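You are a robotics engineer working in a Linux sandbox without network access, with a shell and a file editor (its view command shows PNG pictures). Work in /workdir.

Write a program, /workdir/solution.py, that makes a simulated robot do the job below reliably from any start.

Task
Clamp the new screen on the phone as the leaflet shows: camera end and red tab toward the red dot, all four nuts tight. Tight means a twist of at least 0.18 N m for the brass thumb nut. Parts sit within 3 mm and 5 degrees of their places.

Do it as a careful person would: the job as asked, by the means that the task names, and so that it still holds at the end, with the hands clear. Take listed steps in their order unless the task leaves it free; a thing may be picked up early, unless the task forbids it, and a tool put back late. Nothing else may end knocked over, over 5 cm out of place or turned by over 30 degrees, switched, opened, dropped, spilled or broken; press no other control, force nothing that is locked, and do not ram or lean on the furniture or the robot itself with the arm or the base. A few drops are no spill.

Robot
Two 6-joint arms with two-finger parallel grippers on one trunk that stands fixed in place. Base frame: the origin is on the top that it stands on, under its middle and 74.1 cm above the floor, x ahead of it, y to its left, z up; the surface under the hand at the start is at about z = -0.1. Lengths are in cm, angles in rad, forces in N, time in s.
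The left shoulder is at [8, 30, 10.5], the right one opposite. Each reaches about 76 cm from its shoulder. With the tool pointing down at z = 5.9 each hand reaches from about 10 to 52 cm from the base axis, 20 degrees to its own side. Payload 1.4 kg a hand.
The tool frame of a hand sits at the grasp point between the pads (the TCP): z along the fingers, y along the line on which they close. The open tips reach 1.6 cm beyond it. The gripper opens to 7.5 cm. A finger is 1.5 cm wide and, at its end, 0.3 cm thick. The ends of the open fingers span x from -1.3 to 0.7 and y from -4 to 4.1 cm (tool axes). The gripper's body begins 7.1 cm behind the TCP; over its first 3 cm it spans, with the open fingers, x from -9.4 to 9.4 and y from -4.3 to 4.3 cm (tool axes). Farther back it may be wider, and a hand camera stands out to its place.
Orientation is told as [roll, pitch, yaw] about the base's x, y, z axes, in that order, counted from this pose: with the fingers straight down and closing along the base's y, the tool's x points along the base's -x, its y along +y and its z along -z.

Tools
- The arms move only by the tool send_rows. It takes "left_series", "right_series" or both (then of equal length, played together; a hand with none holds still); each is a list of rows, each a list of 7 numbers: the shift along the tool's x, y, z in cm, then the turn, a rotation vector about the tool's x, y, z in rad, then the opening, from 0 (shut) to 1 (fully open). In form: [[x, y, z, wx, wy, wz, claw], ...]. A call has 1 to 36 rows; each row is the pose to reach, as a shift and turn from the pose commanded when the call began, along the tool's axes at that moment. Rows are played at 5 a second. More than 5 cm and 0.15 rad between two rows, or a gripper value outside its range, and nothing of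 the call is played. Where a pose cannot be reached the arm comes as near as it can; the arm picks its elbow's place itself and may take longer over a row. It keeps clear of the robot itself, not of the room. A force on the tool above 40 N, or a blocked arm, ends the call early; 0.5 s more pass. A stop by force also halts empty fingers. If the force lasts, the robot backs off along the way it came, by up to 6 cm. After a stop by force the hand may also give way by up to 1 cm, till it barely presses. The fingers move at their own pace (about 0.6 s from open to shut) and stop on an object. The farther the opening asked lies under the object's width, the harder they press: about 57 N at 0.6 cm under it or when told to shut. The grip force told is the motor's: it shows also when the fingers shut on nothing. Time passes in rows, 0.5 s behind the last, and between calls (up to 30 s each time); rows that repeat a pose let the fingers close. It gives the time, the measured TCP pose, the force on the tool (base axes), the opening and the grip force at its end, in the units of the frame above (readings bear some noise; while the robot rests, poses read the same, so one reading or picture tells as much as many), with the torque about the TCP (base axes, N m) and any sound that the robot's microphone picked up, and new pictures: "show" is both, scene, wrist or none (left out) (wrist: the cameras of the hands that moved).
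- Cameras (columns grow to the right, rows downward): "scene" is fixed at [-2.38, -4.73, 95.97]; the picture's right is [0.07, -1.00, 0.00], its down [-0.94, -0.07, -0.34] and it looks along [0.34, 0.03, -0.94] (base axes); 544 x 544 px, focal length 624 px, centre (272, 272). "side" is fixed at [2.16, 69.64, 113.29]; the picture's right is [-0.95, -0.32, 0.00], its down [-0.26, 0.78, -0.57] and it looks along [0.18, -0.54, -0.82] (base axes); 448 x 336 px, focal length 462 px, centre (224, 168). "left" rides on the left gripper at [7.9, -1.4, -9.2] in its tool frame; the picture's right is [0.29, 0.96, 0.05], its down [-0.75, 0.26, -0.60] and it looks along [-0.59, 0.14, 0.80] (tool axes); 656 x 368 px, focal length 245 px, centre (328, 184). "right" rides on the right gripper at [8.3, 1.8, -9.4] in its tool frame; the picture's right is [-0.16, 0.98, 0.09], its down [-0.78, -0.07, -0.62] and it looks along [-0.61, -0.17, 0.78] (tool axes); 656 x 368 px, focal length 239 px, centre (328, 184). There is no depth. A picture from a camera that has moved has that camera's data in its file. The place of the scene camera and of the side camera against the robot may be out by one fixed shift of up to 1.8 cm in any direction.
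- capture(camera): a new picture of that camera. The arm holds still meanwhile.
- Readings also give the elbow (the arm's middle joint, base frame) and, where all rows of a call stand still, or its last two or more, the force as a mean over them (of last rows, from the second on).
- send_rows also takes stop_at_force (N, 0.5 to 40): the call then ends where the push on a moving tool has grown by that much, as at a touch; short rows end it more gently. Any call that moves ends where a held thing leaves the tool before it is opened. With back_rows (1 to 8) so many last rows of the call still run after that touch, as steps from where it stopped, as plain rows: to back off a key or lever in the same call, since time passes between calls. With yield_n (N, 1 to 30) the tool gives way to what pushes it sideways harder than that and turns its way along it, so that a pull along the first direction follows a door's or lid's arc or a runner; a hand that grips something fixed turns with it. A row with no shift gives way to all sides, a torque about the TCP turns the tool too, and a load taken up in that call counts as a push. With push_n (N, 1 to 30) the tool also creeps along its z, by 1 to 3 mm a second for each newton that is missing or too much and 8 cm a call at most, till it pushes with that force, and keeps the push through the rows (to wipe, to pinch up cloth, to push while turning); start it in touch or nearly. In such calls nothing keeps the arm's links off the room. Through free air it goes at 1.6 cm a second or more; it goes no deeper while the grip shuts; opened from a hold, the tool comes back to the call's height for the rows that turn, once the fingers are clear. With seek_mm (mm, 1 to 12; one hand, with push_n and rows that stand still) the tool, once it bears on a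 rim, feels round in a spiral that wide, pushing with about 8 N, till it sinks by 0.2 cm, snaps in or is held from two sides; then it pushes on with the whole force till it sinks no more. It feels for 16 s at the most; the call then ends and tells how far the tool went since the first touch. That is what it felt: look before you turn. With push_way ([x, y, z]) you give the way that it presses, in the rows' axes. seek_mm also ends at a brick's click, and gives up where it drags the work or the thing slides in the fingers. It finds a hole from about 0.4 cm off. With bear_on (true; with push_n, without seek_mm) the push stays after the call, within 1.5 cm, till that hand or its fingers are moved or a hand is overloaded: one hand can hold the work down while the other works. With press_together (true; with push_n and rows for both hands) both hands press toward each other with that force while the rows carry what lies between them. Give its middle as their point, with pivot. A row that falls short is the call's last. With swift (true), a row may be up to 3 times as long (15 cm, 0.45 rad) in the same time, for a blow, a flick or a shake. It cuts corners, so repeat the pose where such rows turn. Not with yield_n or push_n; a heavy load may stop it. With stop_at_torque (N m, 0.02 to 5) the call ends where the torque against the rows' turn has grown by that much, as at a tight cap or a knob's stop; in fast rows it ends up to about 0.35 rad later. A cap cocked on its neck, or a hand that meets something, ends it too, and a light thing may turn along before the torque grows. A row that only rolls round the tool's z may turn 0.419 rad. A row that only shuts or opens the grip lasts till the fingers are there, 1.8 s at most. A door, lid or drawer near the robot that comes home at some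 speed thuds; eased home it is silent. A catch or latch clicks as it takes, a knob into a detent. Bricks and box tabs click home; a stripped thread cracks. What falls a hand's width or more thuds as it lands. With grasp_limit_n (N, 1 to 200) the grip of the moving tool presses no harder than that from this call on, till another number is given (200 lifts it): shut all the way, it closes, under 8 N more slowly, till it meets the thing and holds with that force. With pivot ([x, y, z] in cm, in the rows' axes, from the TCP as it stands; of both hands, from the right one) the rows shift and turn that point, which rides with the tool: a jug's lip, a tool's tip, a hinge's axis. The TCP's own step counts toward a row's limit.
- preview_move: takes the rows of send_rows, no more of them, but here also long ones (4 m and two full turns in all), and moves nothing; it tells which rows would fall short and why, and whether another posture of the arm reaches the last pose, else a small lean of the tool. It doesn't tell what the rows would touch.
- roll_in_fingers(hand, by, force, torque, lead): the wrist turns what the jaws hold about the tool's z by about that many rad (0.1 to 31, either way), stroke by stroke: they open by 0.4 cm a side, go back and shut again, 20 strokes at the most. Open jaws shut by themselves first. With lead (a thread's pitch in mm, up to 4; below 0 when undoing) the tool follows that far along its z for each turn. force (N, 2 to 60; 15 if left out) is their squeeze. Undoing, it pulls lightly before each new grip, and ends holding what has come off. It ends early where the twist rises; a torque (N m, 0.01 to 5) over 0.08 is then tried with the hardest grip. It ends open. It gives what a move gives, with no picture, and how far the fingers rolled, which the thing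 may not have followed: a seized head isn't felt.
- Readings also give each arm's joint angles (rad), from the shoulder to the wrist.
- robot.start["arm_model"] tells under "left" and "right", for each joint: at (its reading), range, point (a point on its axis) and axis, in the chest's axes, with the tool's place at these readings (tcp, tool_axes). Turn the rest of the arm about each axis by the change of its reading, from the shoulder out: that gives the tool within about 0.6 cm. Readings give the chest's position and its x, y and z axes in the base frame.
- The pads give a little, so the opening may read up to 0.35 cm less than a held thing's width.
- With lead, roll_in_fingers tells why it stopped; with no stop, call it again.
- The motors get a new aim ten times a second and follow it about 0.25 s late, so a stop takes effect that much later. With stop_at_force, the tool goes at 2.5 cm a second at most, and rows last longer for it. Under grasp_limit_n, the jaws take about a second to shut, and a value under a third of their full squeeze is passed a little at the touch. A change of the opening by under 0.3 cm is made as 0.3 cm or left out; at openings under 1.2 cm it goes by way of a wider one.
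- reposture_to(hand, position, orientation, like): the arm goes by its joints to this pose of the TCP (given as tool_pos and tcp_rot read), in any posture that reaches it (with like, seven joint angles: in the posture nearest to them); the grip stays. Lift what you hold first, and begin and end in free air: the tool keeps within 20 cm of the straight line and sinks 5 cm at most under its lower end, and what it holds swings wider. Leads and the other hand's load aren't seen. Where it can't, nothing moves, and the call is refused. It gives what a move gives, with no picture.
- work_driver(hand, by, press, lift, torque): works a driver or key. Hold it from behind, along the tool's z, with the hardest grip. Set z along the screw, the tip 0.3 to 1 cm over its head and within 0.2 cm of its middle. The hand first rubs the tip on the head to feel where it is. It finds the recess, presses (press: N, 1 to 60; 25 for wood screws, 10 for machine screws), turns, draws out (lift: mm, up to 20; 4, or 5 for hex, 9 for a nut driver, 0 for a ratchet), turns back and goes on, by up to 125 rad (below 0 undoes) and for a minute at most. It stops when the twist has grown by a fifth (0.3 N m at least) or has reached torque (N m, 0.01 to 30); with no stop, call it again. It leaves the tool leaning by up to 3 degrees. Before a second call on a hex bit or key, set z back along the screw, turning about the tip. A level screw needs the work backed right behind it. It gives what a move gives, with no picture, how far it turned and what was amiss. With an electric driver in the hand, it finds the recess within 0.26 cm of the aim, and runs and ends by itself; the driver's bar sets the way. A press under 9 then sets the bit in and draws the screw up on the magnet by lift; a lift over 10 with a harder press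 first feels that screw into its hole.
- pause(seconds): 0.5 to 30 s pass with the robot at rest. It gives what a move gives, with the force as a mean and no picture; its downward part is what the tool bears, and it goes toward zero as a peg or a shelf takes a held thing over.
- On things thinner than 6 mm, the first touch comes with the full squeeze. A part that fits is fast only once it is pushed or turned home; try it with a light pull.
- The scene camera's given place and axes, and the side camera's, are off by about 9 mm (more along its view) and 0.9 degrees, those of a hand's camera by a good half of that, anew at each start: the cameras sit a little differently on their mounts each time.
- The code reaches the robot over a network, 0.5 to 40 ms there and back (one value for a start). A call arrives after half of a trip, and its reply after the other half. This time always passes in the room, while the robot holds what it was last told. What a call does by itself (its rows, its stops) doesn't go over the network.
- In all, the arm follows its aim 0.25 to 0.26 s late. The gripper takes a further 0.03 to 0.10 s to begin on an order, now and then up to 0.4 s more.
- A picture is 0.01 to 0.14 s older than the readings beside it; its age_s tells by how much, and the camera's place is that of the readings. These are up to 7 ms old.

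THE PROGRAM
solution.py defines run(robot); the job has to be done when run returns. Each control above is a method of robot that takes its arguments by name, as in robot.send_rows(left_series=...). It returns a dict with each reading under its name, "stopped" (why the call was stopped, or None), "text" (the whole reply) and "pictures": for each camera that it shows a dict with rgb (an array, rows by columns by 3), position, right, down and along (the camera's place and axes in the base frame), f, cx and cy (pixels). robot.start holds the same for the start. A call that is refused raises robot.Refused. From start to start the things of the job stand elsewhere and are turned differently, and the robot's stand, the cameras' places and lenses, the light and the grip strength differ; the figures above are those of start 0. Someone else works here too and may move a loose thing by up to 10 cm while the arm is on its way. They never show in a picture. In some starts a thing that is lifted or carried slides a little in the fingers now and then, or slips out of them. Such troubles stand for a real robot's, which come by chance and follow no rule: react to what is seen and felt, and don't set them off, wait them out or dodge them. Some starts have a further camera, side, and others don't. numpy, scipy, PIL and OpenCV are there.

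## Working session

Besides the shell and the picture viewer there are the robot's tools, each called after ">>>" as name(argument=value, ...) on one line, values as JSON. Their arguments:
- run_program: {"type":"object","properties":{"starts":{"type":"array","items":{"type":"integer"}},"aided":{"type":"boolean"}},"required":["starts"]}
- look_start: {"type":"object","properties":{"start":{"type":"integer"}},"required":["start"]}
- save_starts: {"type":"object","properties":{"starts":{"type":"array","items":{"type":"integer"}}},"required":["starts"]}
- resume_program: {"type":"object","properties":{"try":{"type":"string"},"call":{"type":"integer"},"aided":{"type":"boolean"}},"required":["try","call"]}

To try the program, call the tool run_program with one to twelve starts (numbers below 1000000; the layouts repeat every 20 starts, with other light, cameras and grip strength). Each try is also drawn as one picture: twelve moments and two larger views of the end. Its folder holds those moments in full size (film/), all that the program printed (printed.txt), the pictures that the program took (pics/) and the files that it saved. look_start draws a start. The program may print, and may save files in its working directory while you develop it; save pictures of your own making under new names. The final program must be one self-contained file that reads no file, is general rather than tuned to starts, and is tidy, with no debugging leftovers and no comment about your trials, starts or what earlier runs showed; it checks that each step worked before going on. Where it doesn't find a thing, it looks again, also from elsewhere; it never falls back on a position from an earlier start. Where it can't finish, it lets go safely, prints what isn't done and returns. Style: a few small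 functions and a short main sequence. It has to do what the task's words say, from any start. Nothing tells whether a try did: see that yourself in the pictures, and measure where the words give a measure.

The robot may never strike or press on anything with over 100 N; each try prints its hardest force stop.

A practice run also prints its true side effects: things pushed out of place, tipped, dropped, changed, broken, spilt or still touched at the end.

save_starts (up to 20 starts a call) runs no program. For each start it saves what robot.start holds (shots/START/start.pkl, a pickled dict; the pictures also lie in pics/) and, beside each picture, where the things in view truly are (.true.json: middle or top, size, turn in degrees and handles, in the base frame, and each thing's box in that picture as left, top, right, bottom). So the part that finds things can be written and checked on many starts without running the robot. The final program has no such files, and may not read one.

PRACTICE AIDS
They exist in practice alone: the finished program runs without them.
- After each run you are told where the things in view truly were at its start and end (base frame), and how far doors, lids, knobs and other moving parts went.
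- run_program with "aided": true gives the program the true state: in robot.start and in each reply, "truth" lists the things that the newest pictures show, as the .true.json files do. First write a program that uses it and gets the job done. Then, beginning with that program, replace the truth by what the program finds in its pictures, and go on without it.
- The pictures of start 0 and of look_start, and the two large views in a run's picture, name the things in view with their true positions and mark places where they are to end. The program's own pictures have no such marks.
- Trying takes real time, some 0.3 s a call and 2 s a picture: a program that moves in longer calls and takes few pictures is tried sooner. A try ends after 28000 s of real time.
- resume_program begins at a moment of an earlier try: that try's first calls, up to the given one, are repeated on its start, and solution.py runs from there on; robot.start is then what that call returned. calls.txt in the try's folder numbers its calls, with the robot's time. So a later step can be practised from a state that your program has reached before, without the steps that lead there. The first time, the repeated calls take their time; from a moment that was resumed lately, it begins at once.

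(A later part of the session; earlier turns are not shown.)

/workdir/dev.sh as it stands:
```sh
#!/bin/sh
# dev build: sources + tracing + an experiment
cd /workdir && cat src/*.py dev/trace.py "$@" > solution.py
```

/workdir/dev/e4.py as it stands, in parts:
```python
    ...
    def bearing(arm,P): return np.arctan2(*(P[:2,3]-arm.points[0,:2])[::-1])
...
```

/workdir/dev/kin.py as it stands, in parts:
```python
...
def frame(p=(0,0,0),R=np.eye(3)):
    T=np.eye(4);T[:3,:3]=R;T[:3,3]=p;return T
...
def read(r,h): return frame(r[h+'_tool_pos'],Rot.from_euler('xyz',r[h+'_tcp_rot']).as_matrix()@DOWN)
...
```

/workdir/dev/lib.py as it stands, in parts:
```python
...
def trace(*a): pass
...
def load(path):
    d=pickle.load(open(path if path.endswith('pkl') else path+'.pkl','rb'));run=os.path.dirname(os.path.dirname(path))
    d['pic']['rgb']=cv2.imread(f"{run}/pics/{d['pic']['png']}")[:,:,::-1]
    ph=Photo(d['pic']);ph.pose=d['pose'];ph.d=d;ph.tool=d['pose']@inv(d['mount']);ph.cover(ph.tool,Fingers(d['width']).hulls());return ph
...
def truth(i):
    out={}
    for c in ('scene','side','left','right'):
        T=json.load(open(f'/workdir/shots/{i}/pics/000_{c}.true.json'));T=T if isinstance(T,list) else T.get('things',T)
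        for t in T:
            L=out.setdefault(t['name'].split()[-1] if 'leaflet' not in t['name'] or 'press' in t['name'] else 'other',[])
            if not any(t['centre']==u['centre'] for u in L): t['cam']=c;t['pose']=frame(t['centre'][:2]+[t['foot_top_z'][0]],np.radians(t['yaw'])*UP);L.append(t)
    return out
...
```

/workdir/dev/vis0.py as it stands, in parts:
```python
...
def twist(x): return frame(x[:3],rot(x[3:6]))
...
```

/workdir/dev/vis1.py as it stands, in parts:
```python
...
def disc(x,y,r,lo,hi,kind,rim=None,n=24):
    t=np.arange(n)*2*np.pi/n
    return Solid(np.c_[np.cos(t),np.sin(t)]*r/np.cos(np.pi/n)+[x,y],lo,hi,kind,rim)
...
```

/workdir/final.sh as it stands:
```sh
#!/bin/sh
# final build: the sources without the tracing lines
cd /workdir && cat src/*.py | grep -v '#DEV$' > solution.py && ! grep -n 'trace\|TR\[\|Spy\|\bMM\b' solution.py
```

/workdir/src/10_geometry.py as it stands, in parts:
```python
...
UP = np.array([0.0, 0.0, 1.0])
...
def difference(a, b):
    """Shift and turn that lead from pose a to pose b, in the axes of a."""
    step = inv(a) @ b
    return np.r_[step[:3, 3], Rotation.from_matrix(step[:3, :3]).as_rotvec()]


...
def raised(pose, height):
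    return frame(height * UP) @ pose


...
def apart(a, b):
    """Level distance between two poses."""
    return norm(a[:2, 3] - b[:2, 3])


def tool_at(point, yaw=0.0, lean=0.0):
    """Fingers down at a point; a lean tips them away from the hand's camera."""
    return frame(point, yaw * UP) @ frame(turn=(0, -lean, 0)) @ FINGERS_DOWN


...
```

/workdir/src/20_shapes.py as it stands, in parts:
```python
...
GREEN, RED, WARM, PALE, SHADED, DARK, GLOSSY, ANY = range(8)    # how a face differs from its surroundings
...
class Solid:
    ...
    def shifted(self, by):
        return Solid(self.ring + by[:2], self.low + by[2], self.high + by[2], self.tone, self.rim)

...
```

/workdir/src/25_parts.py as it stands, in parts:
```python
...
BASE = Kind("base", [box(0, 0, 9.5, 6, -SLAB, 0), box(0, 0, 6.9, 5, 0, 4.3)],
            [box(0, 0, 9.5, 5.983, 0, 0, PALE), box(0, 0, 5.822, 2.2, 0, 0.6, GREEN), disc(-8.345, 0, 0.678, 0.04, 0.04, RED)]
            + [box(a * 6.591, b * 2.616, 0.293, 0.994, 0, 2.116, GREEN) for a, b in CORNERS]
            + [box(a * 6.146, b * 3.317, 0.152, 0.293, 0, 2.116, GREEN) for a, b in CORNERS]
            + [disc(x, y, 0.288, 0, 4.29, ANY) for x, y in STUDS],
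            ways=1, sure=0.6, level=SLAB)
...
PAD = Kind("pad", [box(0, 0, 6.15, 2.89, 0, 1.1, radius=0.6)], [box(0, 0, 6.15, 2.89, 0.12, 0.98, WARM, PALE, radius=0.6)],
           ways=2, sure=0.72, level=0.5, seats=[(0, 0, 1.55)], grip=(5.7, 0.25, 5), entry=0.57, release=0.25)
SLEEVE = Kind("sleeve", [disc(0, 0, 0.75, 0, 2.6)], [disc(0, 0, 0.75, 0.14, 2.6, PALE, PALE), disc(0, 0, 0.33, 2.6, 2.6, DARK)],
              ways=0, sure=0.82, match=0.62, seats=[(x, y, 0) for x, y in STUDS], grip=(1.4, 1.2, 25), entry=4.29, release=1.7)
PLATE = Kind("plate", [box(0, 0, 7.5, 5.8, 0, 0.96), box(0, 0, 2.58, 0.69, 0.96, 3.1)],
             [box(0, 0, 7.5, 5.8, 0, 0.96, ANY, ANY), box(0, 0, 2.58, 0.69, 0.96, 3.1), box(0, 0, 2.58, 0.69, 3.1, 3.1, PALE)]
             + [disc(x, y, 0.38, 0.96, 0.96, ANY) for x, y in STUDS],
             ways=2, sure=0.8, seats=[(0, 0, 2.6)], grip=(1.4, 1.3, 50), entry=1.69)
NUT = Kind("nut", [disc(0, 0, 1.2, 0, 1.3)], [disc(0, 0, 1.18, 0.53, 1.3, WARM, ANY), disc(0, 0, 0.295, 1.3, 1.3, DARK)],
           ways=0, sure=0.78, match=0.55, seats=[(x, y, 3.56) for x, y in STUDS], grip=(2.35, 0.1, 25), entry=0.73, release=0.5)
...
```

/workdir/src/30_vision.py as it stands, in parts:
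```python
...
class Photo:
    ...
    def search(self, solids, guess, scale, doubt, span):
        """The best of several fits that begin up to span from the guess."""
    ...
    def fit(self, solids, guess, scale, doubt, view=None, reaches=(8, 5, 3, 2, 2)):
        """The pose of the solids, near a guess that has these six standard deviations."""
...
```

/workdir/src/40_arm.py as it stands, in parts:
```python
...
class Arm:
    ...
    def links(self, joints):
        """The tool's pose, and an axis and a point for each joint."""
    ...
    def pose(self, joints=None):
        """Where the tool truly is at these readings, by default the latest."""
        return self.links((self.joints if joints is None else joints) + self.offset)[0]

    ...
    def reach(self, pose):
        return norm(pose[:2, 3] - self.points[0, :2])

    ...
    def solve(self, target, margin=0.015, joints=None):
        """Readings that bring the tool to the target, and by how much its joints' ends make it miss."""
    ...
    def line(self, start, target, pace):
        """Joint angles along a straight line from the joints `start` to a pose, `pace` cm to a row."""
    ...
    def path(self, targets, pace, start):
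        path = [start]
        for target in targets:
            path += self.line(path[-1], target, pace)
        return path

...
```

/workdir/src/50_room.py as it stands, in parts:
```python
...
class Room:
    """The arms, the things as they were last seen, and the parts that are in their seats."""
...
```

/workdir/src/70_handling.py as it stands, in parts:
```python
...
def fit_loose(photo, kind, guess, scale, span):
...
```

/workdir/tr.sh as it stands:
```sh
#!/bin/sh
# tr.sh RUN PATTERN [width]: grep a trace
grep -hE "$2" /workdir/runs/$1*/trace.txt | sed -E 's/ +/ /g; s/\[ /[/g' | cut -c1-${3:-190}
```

View /tmp/m.png

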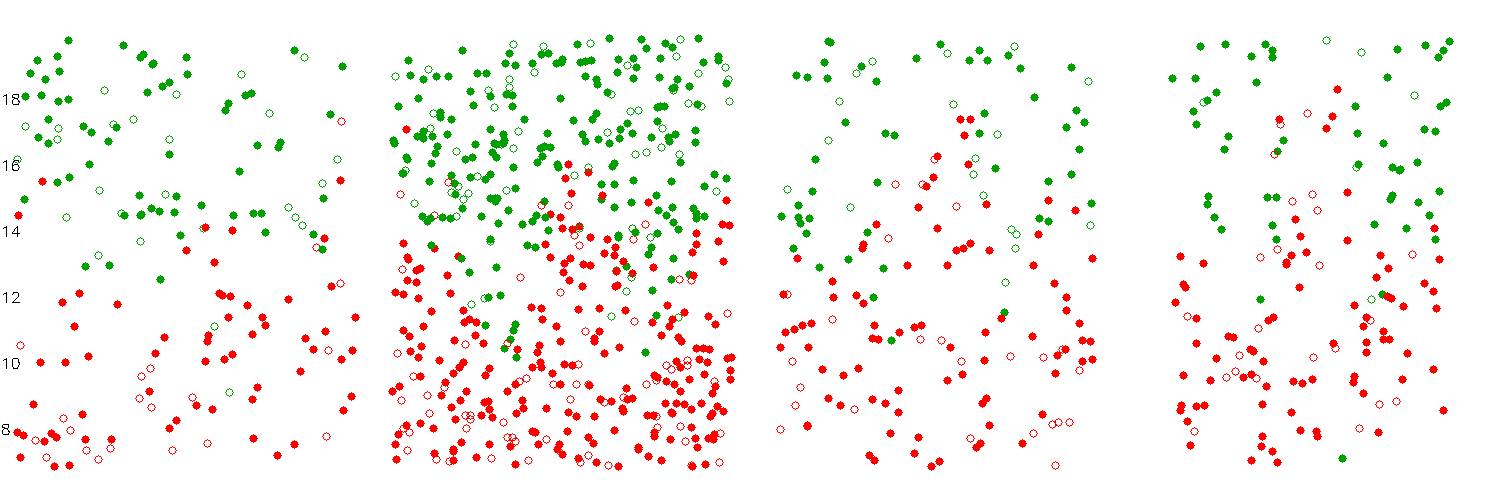

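```bash
cd /workdir && ./tr.sh 031_start88 'PLAN nut' | tail -17 | cut -c1-70 | head -12; cat > dev/guard3.py <<'E'
__name__='x';exec(open('/workdir/dev/guard2.py').read())
S=[d for d in D if A[d[0]].reach(d[2])<11.2 and not d[4]]
for d in sorted(S,key=lambda d:A[d[0]].reach(d[2])): a=A[d[0]];print(d[0][0],'r %.1f tw %.2f lean %.1f z %.1f bearing %.1f'%(a.reach(d[2]),a.twist(d[2]),d[3],d[2][2,3],a.bearing(d[2])),d[1].round(2))
print(A['right'].mount[:3,3],A['left'].mount[:3,3])
E
python3 dev/guard3.py; python3 - <<'E'
exec(open('/workdir/dev/lib.py').read())
for i in range(20):
    T=truth(i);r=sorted((round(float(norm(np.array(t['centre'][:2])-[6,-30])),1),k) for k in ('nut','sleeve') for t in T[k]);print(i,len(r),[x for x in r if x[0]<14],end='; ')
E
```

```text
[417 554s] PLAN nut 8.003 right 0 ([13.0, -37.0], 10, -0.8) ([33.9, 0.
[426 569s] PLAN nut 10.003 right 0 ([13.0, -37.0], 10, -0.8) ([33.9, 0
[435 583s] PLAN nut 12.003 right 0 ([13.0, -37.0], 10, -0.8) ([33.9, 0
[445 598s] PLAN nut 13.285 right -0.55 ([13.0, -37.0], 10, -0.4) ([16.
[454 634s] PLAN nut 1.081 right 0 ([32.8, -38.7], 28, -0.1) ([33.9, 0.
[488 680s] PLAN nut 14.301 right -0.55 ([13.0, -37.0], 10, -0.0) ([16.
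[498 717s] PLAN nut 14.381 right -0.55 ([13.0, -37.0], 10, 0.4) ([16.0
[508 754s] PLAN nut 14.438 right 0 ([13.0, -37.0], 10, -0.8) ([34.4, -
[518 794s] PLAN nut 14.577 right -0.55 ([13.0, -37.0], 10, 0.7) ([16.0
[528 832s] PLAN nut 15.722 right -0.55 ([13.0, -37.0], 10, -0.4) ([16.
[538 872s] PLAN nut 15.957 right -0.65 ([13.0, -37.0], 10, 1.1) ([31.0
[617 1045s] PLAN nut 15.565 right 0 ([13.0, -37.1], 10, -0.8) ([34.4, 
r r 7.0 tw 1.30 lean -0.4 z 0.3 bearing 1.8 [ 2.64 -0.2   2.67  1.02  1.76 -0.46]
r r 7.3 tw 0.41 lean 0.4 z -0.5 bearing 1.9 [ 1.71 -1.18  2.87  1.11  1.35 -0.56]
r r 8.4 tw 1.75 lean -0.6 z 0.9 bearing 1.8 [ 2.89 -0.06  2.68  1.03  1.91 -0.53]
l r 8.5 tw 1.02 lean -0.6 z 2.0 bearing -0.1 [-0.52  0.09  2.47  1.14  1.35  0.33]
r r 8.6 tw 2.20 lean -0.6 z 1.3 bearing 1.2 [ 2.7  -0.26  2.8   1.07  1.95 -0.62]
r r 8.7 tw -0.28 lean -0.6 z 0.2 bearing 0.2 [-0.02  0.25  2.38  1.11  1.51  0.09]
l r 8.7 tw 0.89 lean -0.4 z 2.5 bearing -0.6 [ 0.14 -0.12  2.5   1.13  1.42  0.37]
r r 9.2 tw -0.60 lean -0.6 z -0.5 bearing 1.2 [0.81 0.26 2.41 1.06 1.43 0.2 ]
l r 9.3 tw 0.57 lean -0.2 z 1.2 bearing 0.2 [-0.44 -0.25  2.56  1.01  1.51  0.31]
r r 9.5 tw -1.18 lean -0.4 z 1.6 bearing 0.7 [ 0.06 -0.13  2.56  1.06  1.36  0.52]
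r r 9.6 tw -0.58 lean -0.4 z 2.1 bearing 1.3 [ 1.03 -0.02  2.44  1.11  1.46  0.26]
r r 9.7 tw 1.35 lean -0.6 z 1.9 bearing -0.5 [ 0.29  0.05  2.52  1.1   1.87 -0.48]
r r 9.7 tw 1.47 lean -0.6 z 1.3 bearing -0.7 [ 0.2   0.03  2.57  1.05  1.9  -0.52]
r r 9.7 tw -1.27 lean -0.6 z -0.4 bearing 0.7 [-0.06  0.15  2.54  0.99  1.28  0.45]
r r 9.8 tw -0.68 lean -0.6 z 3.7 bearing 0.2 [-0.22  0.14  2.33  1.25  1.41  0.24]
r r 10.1 tw -0.82 lean -0.4 z 2.7 bearing -0.3 [-0.75 -0.06  2.44  1.13  1.42  0.37]
r r 10.1 tw 0.43 lean 0.6 z -0.4 bearing 0.7 [ 0.23 -1.2   2.91  1.02  1.12 -0.79]
l r 10.2 tw 1.10 lean -0.4 z 1.4 bearing -0.1 [-0.43 -0.09  2.52  1.05  1.37  0.51]
r r 10.2 tw -0.19 lean -0.6 z 0.9 bearing -0.7 [-0.78  0.28  2.31  1.15  1.52  0.07]
r r 10.3 tw -0.61 lean 0.0 z -0.5 bearing -0.1 [-0.32 -0.41  2.68  0.87  1.57  0.43]
r r 10.4 tw -0.97 lean -0.6 z 0.7 bearing 0.7 [0.15 0.2  2.42 1.08 1.33 0.36]
r r 10.5 tw 1.11 lean 0.0 z -0.1 bearing 0.0 [ 0.34 -0.48  2.7   0.92  1.57 -0.8 ]
r r 10.5 tw 1.17 lean -0.6 z 1.2 bearing -0.7 [-0.05  0.14  2.46  1.08  1.85 -0.43]
r r 10.6 tw 2.00 lean -0.6 z 2.2 bearing 1.8 [ 2.97 -0.2   2.71  1.06  2.   -0.74]
r r 10.6 tw -0.77 lean 0.0 z 2.1 bearing 1.0 [ 0.83 -0.47  2.6   1.01  1.57  0.55]
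r r 10.6 tw -1.05 lean -0.6 z 1.7 bearing 0.8 [0.18 0.15 2.42 1.12 1.31 0.39]
r r 10.7 tw -0.17 lean -0.6 z 0.9 bearing 1.3 [1.24 0.3  2.28 1.16 1.53 0.06]
r r 10.8 tw -0.61 lean 0.2 z 2.5 bearing 0.6 [ 0.53 -0.67  2.65  0.99  1.68  0.55]
l r 10.8 tw 1.54 lean -0.4 z -0.4 bearing -1.0 [ 0.29 -0.14  2.66  0.92  1.29  0.74]
r r 10.9 tw -0.68 lean 0.0 z 1.6 bearing 0.2 [ 0.02 -0.43  2.6   0.97  1.57  0.49]
r r 10.9 tw 0.19 lean -0.6 z 2.4 bearing 0.6 [ 0.72  0.26  2.26  1.23  1.62 -0.07]
r r 10.9 tw 0.85 lean -0.6 z 3.4 bearing -0.7 [-0.21  0.15  2.33  1.22  1.79 -0.32]
r r 10.9 tw 0.14 lean -0.6 z 0.5 bearing 0.0 [ 0.09  0.31  2.28  1.15  1.61 -0.05]
r r 11.0 tw 1.82 lean -0.4 z 3.5 bearing 1.9 [ 2.77 -0.38  2.63  1.13  1.89 -0.9 ]
r r 11.0 tw -0.25 lean -0.6 z 1.3 bearing 1.4 [1.28 0.29 2.27 1.18 1.51 0.1 ]
r r 11.0 tw 1.03 lean -0.6 z 2.5 bearing -0.1 [ 0.42  0.14  2.38  1.16  1.83 -0.4 ]
r r 11.1 tw 0.35 lean 0.6 z 0.7 bearing 1.1 [ 0.81 -1.19  2.88  0.97  1.21 -0.59]
r r 11.1 tw -0.65 lean 0.0 z 2.9 bearing -0.5 [-0.64 -0.44  2.55  1.03  1.57  0.47]
r r 11.2 tw 0.37 lean -0.6 z 2.3 bearing 0.4 [ 0.63  0.26  2.26  1.22  1.67 -0.14]
l r 11.2 tw -0.80 lean -0.6 z 1.1 bearing -0.3 [ 0.78  0.24  2.35  1.13  1.78 -0.31]
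[ 8.054  1.991 -9.061] [ 7.829 -1.344 -9.422]
0 8 []; 1 8 [(10.3, 'nut')]; 2 8 [(13.6, 'nut')]; 3 8 [(13.7, 'nut')]; 4 8 []; 5 8 []; 6 8 []; 7 8 [(13.6, 'nut')]; 8 8 [(9.9, 'nut')]; 9 8 []; 10 8 [(9.8, 'sleeve')]; 11 8 []; 12 8 [(9.7, 'nut'), (11.6, 'nut'), (13.2, 'sleeve')]; 13 8 [(11.5, 'nut'), (12.0, 'nut')]; 14 8 []; 15 8 [(10.1, 'sleeve')]; 16 8 []; 17 8 [(11.3, 'sleeve')]; 18 8 []; 19 8 []; 
```

```bash
cd /workdir && ./tr.sh 031_start88 'mv|see |TROUBLE|detour' 290 | awk -F'[[ ]' '($2>=445 && $2<=450)||($2>=488 && $2<=493)||($2>=498 && $2<=503)||($2>=538 && $2<=543)' | sed 's/right hand out of reach, approached as far as the arm can//'; grep -h "would meet" runs/0[23]*/trace.txt | wc -l;  grep -c "out of reach" runs/02[6-9]*/trace.txt | grep -v ':0'
```

```text
[446 624s] mv r [13.03 -37.59 6.14] lag [9 3 15 -19 -4 -10] F [0.2, 0.2, 1.1] w 3.88 0.1 
[447 624s] see nut 0.775 60 [0.78, 0.4, 0.34] [-3.81 -17.9 3.61 -1.6 0.75 0. ] [([13.0, -37.0, 0.4], 31.0, 0)]
[448 626s] mv r [11.87 -37.77 4.78] lag [0 0 0 0 0 0] F [1.2, 1.4, 1.9] w 3.88 0.0 [('', "row 5 (row 5: the arm would meet the robot's body; short by 0.6 cm and 0.0 rad)")]
[448 626s] TROUBLE the right arm was stopped (out of reach) 
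[489 707s] mv r [13.24 -37.28 6.38] lag [-9 13 14 -28 -13 -17] F [0.5, -0.1, 1.6] w 3.76 0.1 
[490 707s] see nut 0.84 62 [0.84, 0.36, 0.38] [-10. -16.17 3.53 -3.32 -0.92 -0. ] [([13.0, -37.0, 0.4], 31.0, 0)]
[491 709s] mv r [11.83 -37.78 4.62] lag [0 0 0 0 0 0] F [1.4, 0.7, 3.3] w 3.76 0.1 [('', "row 6 (row 6: the arm would meet the robot's body; short by 0.4 cm and 0.0 rad)")]
[491 709s] TROUBLE the right arm was stopped (out of reach) 
[499 745s] mv r [13.71 -36.98 6.15] lag [-15 1 18 -19 -3 -18] F [0.6, 0.3, 1.5] w 3.76 0.1 
[500 745s] see nut 0.858 63 [0.86, 0.4, 0.36] [-14.34 -11.78 3.72 -3.63 -1. -0. ] [([13.0, -37.0, 0.4], 31.0, 0)]
[501 747s] mv r [11.88 -37.53 4.7 ] lag [0 0 0 0 0 0] F [4.5, -0.1, -0.1] w 3.76 0.1 [('', "row 6 (row 6: the arm would meet the robot's body; short by 0.5 cm and 0.0 rad)")]
[501 747s] TROUBLE the right arm was stopped (out of reach) 
[539 902s] mv r [13.26 -36.28 5.95] lag [-20 11 0 -11 6 -24] F [0.9, 2.5, 3.0] w 3.76 0.1 
[540 902s] see nut 0.971 66 [0.97, 0.35, 0.5] [-17.3 0.64 4.46 -4.69 1.03 -0. ] [([13.0, -37.0, 0.4], 31.0, 0)]
[541 904s] mv r [11.83 -37.14 4.74] lag [-19 -18 14 -29 23 -23] F [3.8, 1.7, -0.5] w 3.76 0.0 
[542 904s] see nut 0.969 65 [0.97, 0.41, 0.59] [0.17 0.64 1.21 -2.87 -1.29 0. ] [([13.0, -37.0, 0.4], 31.0, 0)]
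[543 906s] mv r [11.77 -37.43 3.31] lag [-12 11 7 -19 20 -13] F [-0.3, 1.7, 1.3] w 3.76 0.1 
33
runs/026_start9/trace.txt:3
runs/027_start46/trace.txt:6
runs/027_start52/trace.txt:2
runs/028_start65/trace.txt:12
```

```bash
cd /workdir && cat > dev/guard4.py <<'E'
__name__='x';exec(open('/workdir/dev/guard2.py').read())
from scipy.optimize import minimize
S=[d for d in D if A[d[0]].reach(d[2])<20 and norm(d[2][:2,3])>22]
T=np.array([A[d[0]].pose(d[1]) for d in S]);b=np.array([d[4]>0 for d in S]);short=np.array([d[4] for d in S])
P=np.array([A[d[0]].links(d[1])[2] for d in S]);sg=np.array([1 if d[0]=='right' else -1 for d in S])
J=np.array([d[1] for d in S]);lean=np.array([d[3] for d in S]);r=np.array([A[d[0]].reach(d[2]) for d in S]);tw=np.array([A[d[0]].twist(d[2]) for d in S]);be=np.array([A[d[0]].bearing(d[2]) for d in S])
im=np.full((1000,1500,3),255,np.uint8)
for k in range(len(S)):
    col=(0,0,255) if b[k] else (0,160,0)
    if lean[k]<-.3 and abs(tw[k])<1.5: cv2.circle(im,(int(100+T[k,0,3]*25),int(500+(T[k,1,3]*sg[k]+30)*25)),int(3+T[k,2,3]),col,-1)
    if T[k,0,3]>13.5 and lean[k]<-.3: cv2.circle(im,(int(950+(lean[k]<-.5)*370+tw[k]*75),int(900-(r[k]-6)*60)),4,col,-1)
cv2.rectangle(im,(int(100+2.5*25),250),(int(100+9.5*25),750),(0,0,0));cv2.circle(im,(250,500),250,(200,200,200))
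for x in range(10,16): cv2.line(im,(100+25*x,0),(100+25*x,1000),(220,220,220));cv2.putText(im,str(x),(90+25*x,20),0,.4,(0,0,0))
for q in (8,10,12,14,16,18): cv2.putText(im,str(q),(750,int(900-(q-6)*60)),0,.5,(0,0,0))
cv2.imwrite('/tmp/m.png',cv2.resize(im,None,fx=.8,fy=.8,interpolation=cv2.INTER_AREA))
E
python3 dev/guard4.py;  ./tr.sh 031_start88 'mv|see |TROUBLE|detour|survey \[' 290 | awk -F'[[ ]' '($2>=543 && $2<=550)||/survey/' | sed 's/right hand out of reach, approached as far as the arm can//'
```

```text
[20 36s] survey [31.36 -7.06 18.39 -12.6 47.8 -1.48 -1.84 26.09 -21.14 52.31 34.26 -0.52] [30.14 -4.27 1.15 1.66] 0.952 [0.24 -1.9 -0.31] [([30.7, -4.3, 2.6], 94.0, 0)]
[543 906s] mv r [11.77 -37.43 3.31] lag [-12 11 7 -19 20 -13] F [-0.3, 1.7, 1.3] w 3.76 0.1 
[544 906s] mv r [11.87 -37.46 3.14] lag [0 0 0 0 0 0] F [-0.1, -0.4, 2.1] w 3.76 0.1 [('', "row 1 (row 1: the arm would meet the robot's body; short by 0.4 cm and 0.017 rad)")]
[544 906s] TROUBLE the right arm was stopped (out of reach) 
[549 914s] mv r [29.81 -35.28 11.95] lag [4 11 -16 -8 -15 22] F [-1.7, 1.0, -0.9] w 3.76 0.1 
```

View /tmp/m.png

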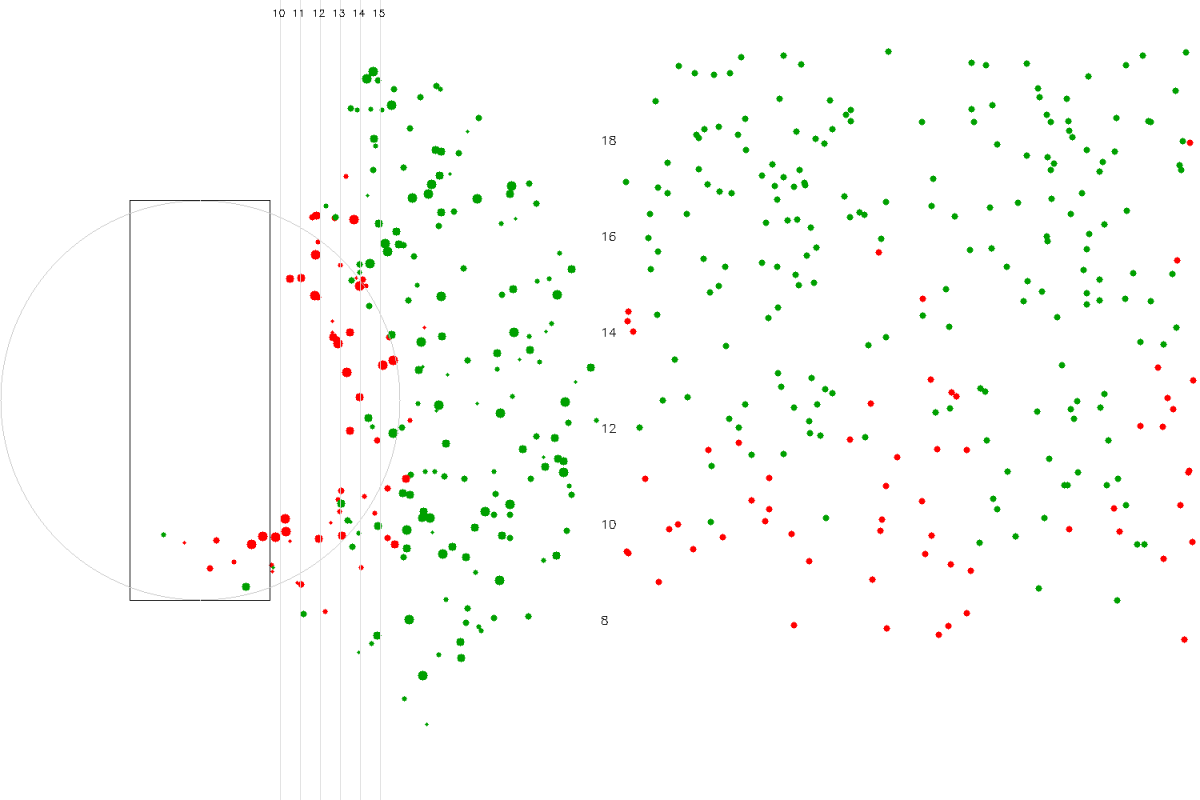

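```bash
cd /workdir && python3 - <<'E'
exec(open('/workdir/dev/lib.py').read())
ph=load('runs/031_start88/dbg/0542_r');s=ph.d['state'];print(s[6:12],s[12:])
f=fit_loose(ph,NUT,frame([11.6,-37.4,0.2]),s[16],1);print(f.pose[:3,3],f.share)
open('dev/guard.py','w').write(f'''
def run(robot):
    room = Room(robot); arm = room.arms[1]; arm.offset = np.array({s[6:12].tolist()}); out = []
    origin = arm.links(arm.aim)[0]
    for lean, roll, twist in product((0, -0.2, -0.4, -0.55, -0.65, 0.3, 0.6), (0, 0.25, -0.25, 0.45, -0.45), np.arange(-1.8, 1.81, 0.2)):
        p = frame({f.pose[:3,3].tolist()})
        tool = tool_at(p[:3, 3] + (0.7 + 0.45 * abs(lean) + 1.5 * abs(roll)) * UP, arm.bearing(p) + twist, lean) @ frame(turn=[roll, 0, 0]) @ frame(-UP)
        j, miss = arm.solve(tool, 0.02)
        rows = [[*difference(origin, arm.links(arm.aim + s * (j - arm.aim))[0]).tolist(), 0.5] for s in (0.33, 0.66, 1)]
        out.append((lean, roll, twist, miss, j, arm.links(j)[0], robot.preview_move(right_series=rows)['text'] if miss < .3 else 'miss'))
    pickle.dump(out, open('guard.pkl', 'wb'))
''')
E
./dev.sh dev/guard.py
```

```text
[-0.003  0.007 -0.004  0.058  0.037  0.027] [29.773 -4.792  1.539  1.63   0.951]
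[ 11.415 -37.563   0.652] 0.969414761897334
```

>>> resume_program(try="032_start88", call=1)

```text
start 88: the program crashed; ended at 0 s after 0 calls; force stops 0; side effects: none; picture: runs/033_start88/film.png
truly, at the start (base frame, cm): press base middle [30.7, -4.3, 2.6], turned 94.0 degrees; screenless phone middle [27.1, 13.4, 1.6], turned -179.0 degrees; red-tabbed screen middle [28.3, 23.0, 1.4], turned -164.0 degrees; orange press pad middle [42.7, 19.4, 0.3], turned -85.0 degrees; press plate middle [43.7, 3.0, 1.3], turned -85.0 degrees; white stop sleeve middle [30.7, -28.7, 1.0], turned -103.0 degrees; white stop sleeve middle [10.6, 1.1, 1.0], turned -141.0 degrees; white stop sleeve middle [18.6, -13.8, 1.0], turned 56.0 degrees; white stop sleeve middle [29.9, -18.9, 1.0], turned -158.0 degrees; brass thumb nut middle [48.2, -25.2, 0.4], turned -89.0 degrees; brass thumb nut middle [33.0, -39.1, 0.4], turned 7.0 degrees; brass thumb nut middle [31.8, -23.1, 0.4], turned -96.0 degrees; green button middle [37.2, 33.7, 0.3], turned -33.0 degrees; torch block middle [37.7, 39.2, 0.6], turned -152.0 degrees; charge gauge middle [26.2, 37.7, 1.2], turned -84.0 degrees; lamp lens middle [43.6, 44.8, 0.3], turned -86.0 degrees
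truly, at the end (base frame, cm): press base middle [30.7, -4.3, 2.6], turned 94.0 degrees; screenless phone middle [27.1, 13.4, 1.6], turned -179.0 degrees; red-tabbed screen middle [28.3, 23.0, 1.4], turned -164.0 degrees; orange press pad middle [42.7, 19.4, 0.3], turned -85.0 degrees; press plate middle [43.7, 3.0, 1.3], turned -85.0 degrees; white stop sleeve middle [30.7, -28.7, 1.0], turned -103.0 degrees; white stop sleeve middle [10.6, 1.1, 1.0], turned -141.0 degrees; white stop sleeve middle [18.6, -13.8, 1.0], turned 56.0 degrees; white stop sleeve middle [29.9, -18.9, 1.0], turned -158.0 degrees; brass thumb nut middle [48.2, -25.2, 0.4], turned -89.0 degrees; brass thumb nut middle [33.0, -39.1, 0.4], turned 7.0 degrees; brass thumb nut middle [31.8, -23.1, 0.4], turned -96.0 degrees; green button middle [37.2, 33.7, 0.3], turned -33.0 degrees; torch block middle [37.7, 39.2, 0.6], turned -152.0 degrees; charge gauge middle [26.2, 37.7, 1.2], turned -84.0 degrees; lamp lens middle [43.6, 44.8, 0.3], turned -86.0 degrees
Traceback (most recent call last):
  File "solution.py", line 1418, in run
    room = Room(robot); arm = room.arms[1]; arm.offset = np.array([-0.003193426794161267, 0.006703803615817565, -0.0035120748771015863, 0.05841945613508066, 0.037153487891906416, 0.027117205825772643]); out = []
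  File "solution.py", line 737, in __init__
    self.robot, self.arms = robot, [Arm(robot, "left"), Arm(robot, "right")]
                                    ~~~^^^^^^^^^^^^^^^
  File "solution.py", line 478, in __init__
    self.mount = inv(self.pose()) @ Photo(robot.start["pictures"][side]).pose
                                          ~~~~~~~~~~~~~~~~~~~~~~~^^^^^^
KeyError: 'left'
```

>>> run_program(starts=[88], aided=true)

```text
start 88: the program ran to its end; ended at 22 s after 635 calls; force stops 0; side effects: none; picture: runs/034_start88/film.png
truly, at the start (base frame, cm): press base middle [30.7, -4.3, 2.6], turned 94.0 degrees; screenless phone middle [27.1, 13.4, 1.6], turned -179.0 degrees; red-tabbed screen middle [28.3, 23.0, 1.4], turned -164.0 degrees; orange press pad middle [42.7, 19.4, 0.3], turned -85.0 degrees; press plate middle [43.7, 3.0, 1.3], turned -85.0 degrees; white stop sleeve middle [30.7, -28.7, 1.0], turned -103.0 degrees; white stop sleeve middle [10.6, 1.1, 1.0], turned -141.0 degrees; white stop sleeve middle [18.6, -13.8, 1.0], turned 56.0 degrees; white stop sleeve middle [29.9, -18.9, 1.0], turned -158.0 degrees; brass thumb nut middle [48.2, -25.2, 0.4], turned -89.0 degrees; brass thumb nut middle [33.0, -39.1, 0.4], turned 7.0 degrees; brass thumb nut middle [31.8, -23.1, 0.4], turned -96.0 degrees; green button middle [37.2, 33.7, 0.3], turned -33.0 degrees; torch block middle [37.7, 39.2, 0.6], turned -152.0 degrees; charge gauge middle [26.2, 37.7, 1.2], turned -84.0 degrees; lamp lens middle [43.6, 44.8, 0.3], turned -86.0 degrees
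truly, at the end (base frame, cm): press base middle [30.7, -4.3, 2.6], turned 94.0 degrees; screenless phone middle [27.1, 13.4, 1.6], turned -179.0 degrees; red-tabbed screen middle [28.3, 23.0, 1.4], turned -164.0 degrees; orange press pad middle [42.7, 19.4, 0.3], turned -85.0 degrees; press plate middle [43.7, 3.0, 1.3], turned -85.0 degrees; white stop sleeve middle [30.7, -28.7, 1.0], turned -103.0 degrees; white stop sleeve middle [10.6, 1.1, 1.0], turned -141.0 degrees; white stop sleeve middle [18.6, -13.8, 1.0], turned 56.0 degrees; white stop sleeve middle [29.9, -18.9, 1.0], turned -158.0 degrees; brass thumb nut middle [48.2, -25.2, 0.4], turned -89.0 degrees; brass thumb nut middle [33.0, -39.1, 0.4], turned 7.0 degrees; brass thumb nut middle [31.8, -23.1, 0.4], turned -96.0 degrees; green button middle [37.2, 33.7, 0.3], turned -33.0 degrees; torch block middle [37.7, 39.2, 0.6], turned -152.0 degrees; charge gauge middle [26.2, 37.7, 1.2], turned -84.0 degrees; lamp lens middle [43.6, 44.8, 0.3], turned -86.0 degrees
```

```bash
cd /workdir && ./final.sh; python3 - <<'E'
import pickle,re,numpy as np
from itertools import groupby
out=pickle.load(open('runs/034_start88/guard.pkl','rb'))
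for k,g in groupby(out,lambda o:o[:2]):
    g=list(g);row=''
    for o in g:
        m=re.search(r"row 3: the arm would meet the robot's body; short by ([\d.]+)",o[-1])
        row+='   .' if o[-1]=='miss' else '  OK' if 'every' in o[-1] else f' {float(m[1]):3.1f}' if m else '   ?'
    print('%5.2f %5.2f'%k,row,g[9][5][:3,3].round(1))
E
```

```text
 0.00  0.00  4.4 4.1 3.4 3.4 3.3 3.2 2.7 2.1 4.5 6.5 7.3 7.3 7.0 6.4 1.8 2.9 3.9 4.7 5.2 [ 12.6 -38.4   2.1]
 0.00  0.25  3.1 2.7 2.3 2.1 2.0 2.0 1.8 1.5 0.9 3.5 5.7 7.8 8.6 8.9 8.9 8.2 5.7 6.9 7.7 [ 13.  -37.8   2.3]
 0.00 -0.25  6.8 6.1 4.8 4.5 4.1 3.8 3.9 6.1 6.8 6.7 6.0 5.2 0.4  OK  OK 1.0 1.6 1.8 1.9 [ 12.1 -38.8   2.4]
 0.00  0.45  2.5 2.0 1.9 1.8 1.7 1.6 1.5 1.3 0.8 0.6 3.6 6.0 8.1 9.5 10.1 10.3 10.3 9.7 9.9 [ 13.1 -37.3   2.3]
 0.00 -0.45  8.3 6.8 5.7 5.3 4.8 6.2 6.9 6.8 6.2 5.5 4.3  OK  OK  OK  OK  OK  OK  OK 0.7 [ 11.7 -39.1   2.5]
-0.20  0.00  4.4 3.9 3.7 3.6 3.3 3.0 2.2 1.3 2.6 4.5 5.3 5.5 5.4 5.2 4.3 1.1 2.6 3.9 5.0 [ 12.7 -38.5   1.9]
-0.20  0.25  3.4 2.9 2.5 2.4 2.1 2.0 1.6 1.0 0.3 1.8 4.1 5.8 6.8 7.3 7.8 8.1 7.5 5.8 7.3 [ 13.  -37.9   2.2]
-0.20 -0.25  5.6 5.0 4.5 4.5 4.1 3.5 2.8 4.3 4.9 5.0 4.3 3.6 1.6  OK  OK  OK 0.6 1.7 2.3 [ 12.3 -38.9   2.3]
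-0.20  0.45  2.9 2.3 2.0 1.9 1.8 1.7 1.4 1.0 0.4  OK 2.3 4.4 6.7 8.1 9.1 9.5 10.0 10.4 11.0 [ 13.1 -37.5   2.3]
-0.20 -0.45  6.4 6.2 5.5 5.0 4.5 4.6 5.3 5.3 5.0 4.1 2.9  OK  OK  OK  OK  OK  OK  OK  OK [ 11.9 -39.1   2.4]
-0.40  0.00  4.6 4.2 3.9 3.6 3.1 2.5 1.7 1.0 0.7 2.2 3.0 3.2 3.2 3.7 3.4  OK 0.9 2.5 4.2 [ 12.7 -38.5   1.7]
-0.40  0.25  3.6 3.0 2.7 2.5 2.1 1.8 1.3 0.6  OK  OK 2.1 3.7 4.9 5.5 6.4 7.0 7.3 7.5 6.3 [ 13.  -38.1   2. ]
-0.40 -0.25  5.6 5.1 4.8 4.4 3.8 3.1 2.2 2.2 2.6 2.5 1.9 1.0  OK  OK  OK  OK  OK 0.7 1.9 [ 12.4 -38.9   2.1]
-0.40  0.45  2.9 2.4 2.1 1.9 1.9 1.6 1.3 0.7  OK  OK 0.9 3.1 5.1 6.7 7.6 8.4 9.3 10.0 10.7 [ 13.1 -37.7   2.1]
-0.40 -0.45  6.8 5.8 5.2 4.8 4.1 3.2 3.5 3.7 3.1 2.0 0.4  OK  OK  OK  OK  OK  OK  OK  OK [ 12.1 -39.    2.3]
-0.55  0.00  4.8 4.4 4.0 3.6 2.9 2.2 1.5 0.6  OK  OK 0.7 0.9 1.2 1.8 2.2 1.6  OK 1.4 3.1 [ 12.8 -38.5   1.6]
-0.55  0.25  3.7 3.3 2.9 2.6 2.0 1.7 1.1 0.4  OK  OK 0.4 1.8 3.1 3.9 4.7 6.1 6.7 7.4 7.9 [ 13.  -38.1   1.9]
-0.55 -0.25  5.6 5.1 4.7 4.3 3.5 2.7 2.0 1.0 0.6  OK  OK  OK  OK  OK  OK  OK  OK  OK 1.1 [ 12.4 -38.8   1.9]
-0.55  0.45  3.0 2.4 2.2 2.0 1.8 1.5 1.1 0.6  OK  OK  OK 1.8 3.6 5.0 6.2 7.3 8.6 9.5 10.4 [ 13.1 -37.7   2. ]
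-0.55 -0.45  6.0 5.4 4.9 4.4 3.8 3.1 2.3 1.9 1.4  OK  OK  OK  OK  OK  OK  OK  OK  OK  OK [ 12.1 -39.    2.1]
-0.65  0.00  5.0 4.5 3.9 3.4 2.7 2.0 1.3 0.3  OK  OK  OK  OK  OK 0.3 1.1 1.3  OK 0.5 2.2 [ 12.7 -38.5   1.5]
-0.65  0.25  3.9 3.4 2.9 2.5 2.0 1.6 1.1 0.3  OK  OK  OK 0.4 1.7 2.6 3.8 5.0 6.1 7.1 8.1 [ 13.  -38.1   1.8]
-0.65 -0.25  5.5 5.0 4.6 4.0 3.3 2.7 1.8 0.7  OK  OK  OK  OK  OK  OK  OK  OK  OK  OK 0.5 [ 12.4 -38.8   1.8]
-0.65  0.45  3.1 2.5 2.3 2.2 1.8 1.4 0.9 0.4  OK  OK  OK 0.9 2.6 4.0 5.3 6.5 7.9 9.0 10.2 [ 13.  -37.8   2. ]
-0.65 -0.45    . 5.1 4.7 4.2 3.7 3.0 2.1 1.0  OK  OK  OK  OK  OK  OK  OK  OK  OK  OK  OK [ 12.1 -39.    2. ]
 0.30  0.00  4.2 4.3 4.8 4.9 4.3 3.6 3.2 4.3 6.7 9.0 9.6 9.1 8.4 4.7 3.9 4.5 4.6 4.3 3.6 [ 12.5 -38.1   2.6]
 0.30  0.25  1.7 1.8 1.9 2.7 2.7 2.4 2.1 2.1 2.2 5.1 7.8 9.6 10.2 9.8 8.8 6.1 6.7 6.6 5.7 [ 12.9 -37.3   2.7]
 0.30 -0.25  6.8 7.2 7.0 6.2 5.0 4.2 5.6 8.5 8.9 8.5 7.6 5.9 1.2 2.0 2.3 2.3 1.8 1.8 2.0 [ 11.8 -38.8   2.9]
 0.30  0.45  0.8 1.0 1.2 1.4 1.8 1.8 1.8 1.8 1.5 1.4 4.8 7.5 9.5 10.7 10.9 10.4 8.3 7.9   . [ 12.9 -36.8   2.6]
 0.30 -0.45    . 9.2 8.1 6.6 5.4 8.3 8.7 8.3 7.6 6.6 4.5 0.4 0.7 0.9 0.7 0.7 1.1 1.3 1.3 [ 11.3 -39.    2.9]
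 0.60  0.00    .   . 4.6 6.0 6.5 6.5 5.9 4.9 7.0 10.7 10.6 9.2 5.8 4.9 4.8 4.4   .   .   . [ 12.3 -37.8   3. ]
 0.60  0.25    .   . 1.6 2.6 4.2 4.7 5.0 4.8 4.4 5.6 8.1 10.9 10.6 6.4 6.4 6.1   .   .   . [ 12.6 -36.5   2.6]
 0.60 -0.25    .   .   . 8.4 8.3 6.7 5.3 10.5 10.0 8.6 6.6 3.1 3.4 3.3 2.9 2.5 2.5   .   . [ 11.  -38.7   3.1]
 0.60  0.45    .   .  OK 0.7 1.7 3.0 3.7 4.0 4.2 4.2 4.3 7.1 8.1 9.9 7.5   .   .   .   . [ 12.5 -36.2   2.5]
 0.60 -0.45    .   .   .   . 9.0   ?   ? 8.4 7.1 5.4 2.4 2.5 2.4 2.0 2.0 2.2 2.0   .   . [ 10.6 -38.9   3. ]
```

```bash
cd /workdir
cat > dev/seated.py <<'E'
exec(open('/workdir/dev/lib.py').read())
def cases(name):
  for f in sorted(glob.glob('/workdir/runs/02[6-9]*/trace.txt')+glob.glob('/workdir/runs/03[1-9]*/trace.txt')):
    run=os.path.dirname(f);done=[]
    for l in open(f):
        m=re.match(r'\[(\d+) .*SEATED '+name+r' .*\[\(\[(.*?)\]',l)
        if m:
            ph=load(glob.glob(f'{run}/dbg/{int(m[1]):04d}_[lr].pkl')[0]);s=ph.d['state'];base=frame(s[12:15],s[15]*UP)
            f2=ph.fit(BASE.solids+[x.shifted(k.seats[0]) for k in (PAD,)+((PLATE,) if name=='nut' else ()) for x in k.bulk],base,s[16],[0.5]*3+[0.02,0.02,0.03],reaches=(10,8,5,3,2,2))
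            tr=np.array(eval(m[2]));seats=[f2.pose@frame(np.multiply(x,s[16])) for x in (SLEEVE if name=='sleeve' else NUT).seats]
            k=int(np.argmin([apart(p,ph.tool) for p in seats]))
            yield os.path.basename(run)+':'+m[1],ph,s[16],seats,k,list(done),tr-seats[k][:3,3]
            done.append(k)
if __name__=='__main__':
  stud=disc(0,0,0.288,2.6,4.29)
  models=dict(old=SLEEVE.solids,any=[disc(0,0,.75,.14,2.6,ANY,ANY),stud],anyo=[disc(0,0,.75,.1,2.6,ANY),stud],any0=[disc(0,0,.75,0.05,2.6,ANY,ANY),stud])
  R={k:([],[],[]) for k in models};doubt=[0.05,0.05,0.3,0.01,0.01,0.001]
  for tag,ph,sc,seats,k,done,d in cases('sleeve'):
    if norm(d[:2])>1.5 or abs(d[2]-1.3)>.9: print('odd',tag,d);continue
    for n,M in models.items():
        f=ph.fit(M,seats[k],sc,doubt,reaches=(3,2,2));R[n][0].append((round(f.share,2),f.count,tag))
        g=ph.fit(M[:1],raised(seats[k],2.65*sc),sc,doubt,reaches=(3,2,2));R[n][2].append((round(g.count/f.count,2),g.count,tag))
        for e in set(range(4))-{k,*done}:
            f=ph.fit(M,seats[e],sc,doubt,reaches=(3,2,2));R[n][1].append((round(f.share,2),f.count,tag))
  for n,(p,q,h) in R.items(): print(n,len(p),'pos',[float(x[0]) for x in sorted(p)[:8]],np.median([x[0] for x in p]),sorted(p)[0][2],'neg',len(q),[float(x[0]) for x in sorted(q)[-8:]],'hang',[float(x[0]) for x in sorted(h)[-5:]])
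E
python3 dev/seated.py
```

```text
odd 026_start0:137 [0.497 0.379 3.693]
odd 026_start9:211 [-0.199  0.585  4.236]
odd 027_start41:241 [-0.241  0.089  4.041]
odd 027_start42:159 [0.531 0.327 4.079]
odd 027_start48:297 [0.546 0.427 3.853]
odd 027_start48:388 [0.523 0.469 3.879]
odd 028_start63:310 [ 0.172 -0.214  4.118]
odd 028_start68:289 [0.693 0.448 3.834]
odd 029_start44:388 [0.724 0.033 3.139]
odd 029_start49:260 [-0.329  0.707  4.256]
odd 029_start54:188 [ 0.646 -0.111  3.665]
odd 029_start55:194 [-1.853 -0.325  0.886]
odd 029_start55:232 [-1.732 -0.354  0.98 ]
odd 029_start55:285 [-1.556 -0.112  0.958]
odd 029_start55:330 [-1.903 -0.435  3.374]
odd 029_start55:373 [-1.615 -0.382  0.973]
odd 029_start56:174 [ 0.416 -0.408  3.822]
odd 029_start56:252 [ 0.376 -0.546  3.727]
odd 029_start56:337 [ 0.303 -0.596  3.616]
odd 029_start56:820 [ 3.334  4.828 -1.103]
old 138 pos [0.11, 0.13, 0.15, 0.18, 0.18, 0.21, 0.25, 0.27] 0.54 027_start42:214 neg 217 [0.17, 0.17, 0.17, 0.18, 0.19, 0.19, 0.2, 0.21] hang [0.76, 0.83, 1.1, 3.17, 3.46]
any 138 pos [0.57, 0.59, 0.64, 0.66, 0.67, 0.67, 0.7, 0.7] 0.88 027_start48:347 neg 217 [0.34, 0.35, 0.37, 0.37, 0.37, 0.41, 0.46, 0.6] hang [0.87, 1.1, 1.13, 1.27, 1.45]
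anyo 138 pos [0.35, 0.38, 0.44, 0.46, 0.49, 0.51, 0.56, 0.59] 0.835 026_start4:178 neg 217 [0.28, 0.28, 0.3, 0.3, 0.36, 0.37, 0.4, 0.41] hang [0.88, 1.11, 1.25, 1.32, 1.53]
any0 138 pos [0.43, 0.53, 0.55, 0.59, 0.6, 0.61, 0.62, 0.63] 0.88 031_start66:340 neg 217 [0.31, 0.33, 0.33, 0.33, 0.34, 0.34, 0.41, 0.51] hang [0.82, 1.31, 1.33, 1.33, 1.36]
```

```bash
cd /workdir && cat > /tmp/t.py <<'E'
__name__='x';exec(open('/workdir/dev/seated.py').read())
M=[disc(0,0,.75,.14,2.6,ANY,ANY),disc(0,0,0.288,2.6,4.29)];doubt=[0.05,0.05,0.3,0.01,0.01,0.001]
P=[];N=[]
for tag,ph,sc,seats,k,done,d in cases('sleeve'):
    f=ph.fit(M,seats[k],sc,doubt,reaches=(3,2,2));f8=ph.fit(M,seats[k],sc,doubt);g=ph.fit(SLEEVE.solids,raised(seats[k],2.7*sc),sc,doubt)
    if d[2]>2.5: print(tag,'%.2f %.2f | %.2f'%(f.share,f8.share,g.share),end='; ')
    else: P.append((f.share,f8.share,g.share,(f8.pose-seats[k])[2,3]))
    for e in set(range(4))-{k,*done}: N.append(ph.fit(M,seats[e],sc,doubt).share)
P=np.sort(P,0);print();print(P[:6].T,P[-6:].T,np.sort(N)[-8:])
P=[];N=[]
for tag,ph,sc,seats,k,done,d in cases('nut'):
    fs=[ph.fit(NUT.solids,raised(seats[k],h),sc,doubt) for h in (0,.5)];P.append(max(fs,key=lambda f:f.count).share)
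    for e in set(range(4))-{k,*done}: N.append(max([ph.fit(NUT.solids,raised(seats[e],h),sc,doubt) for h in (0,.5)],key=lambda f:f.count).share)
print('nut',len(P),np.sort(P)[:10],np.sort(N)[-8:])
E
python3 /tmp/t.py; for k in phone screen pad plate; do echo -n "$k: "; grep -h "SEATED $k" runs/02[6-9]*/trace.txt runs/031*/trace.txt | awk '{print $5}' | sort -n | head -6 | tr '\n' ' '; done
```

```text
026_start0:137 0.39 0.41 | 0.91; 026_start9:211 0.40 0.40 | 0.64; 027_start41:241 0.48 0.48 | 0.55; 027_start42:159 0.45 0.45 | 0.86; 027_start48:297 0.58 0.56 | 0.52; 027_start48:388 0.53 0.56 | 0.77; 028_start63:310 0.47 0.46 | 0.71; 028_start68:289 0.47 0.47 | 0.93; 029_start44:388 0.67 0.69 | 0.97; 029_start49:260 0.38 0.38 | 0.56; 029_start54:188 0.38 0.33 | 0.72; 029_start55:330 0.51 0.48 | 0.87; 029_start56:174 0.42 0.38 | 0.80; 029_start56:252 0.68 0.66 | 0.90; 029_start56:337 0.45 0.45 | 0.59; 
[[ 0.57   0.583  0.59   0.637  0.665  0.666]
 [ 0.564  0.57   0.59   0.592  0.643  0.661]
 [ 0.06   0.117  0.122  0.136  0.137  0.144]
 [-0.178 -0.169 -0.167 -0.164 -0.156 -0.147]] [[0.951 0.951 0.951 0.952 0.952 0.952]
 [0.951 0.951 0.951 0.952 0.952 0.952]
 [0.375 0.389 0.405 0.424 0.561 0.592]
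 [0.11  0.113 0.117 0.141 0.145 0.279]] [0.387 0.393 0.396 0.422 0.455 0.491 0.508 0.6  ]
nut 170 [0.031 0.046 0.091 0.093 0.097 0.099 0.111 0.118 0.171 0.226] [0.162 0.232 0.306 0.709 0.888 0.928 0.935 0.969]
phone: 0.821 0.887 0.889 0.906 0.909 0.911 screen: 0.539 0.635 0.67 0.699 0.708 0.727 pad: 0.657 0.732 0.758 0.798 0.81 0.815 plate: 0.63 0.661 0.691 0.7 0.72 0.736 
```

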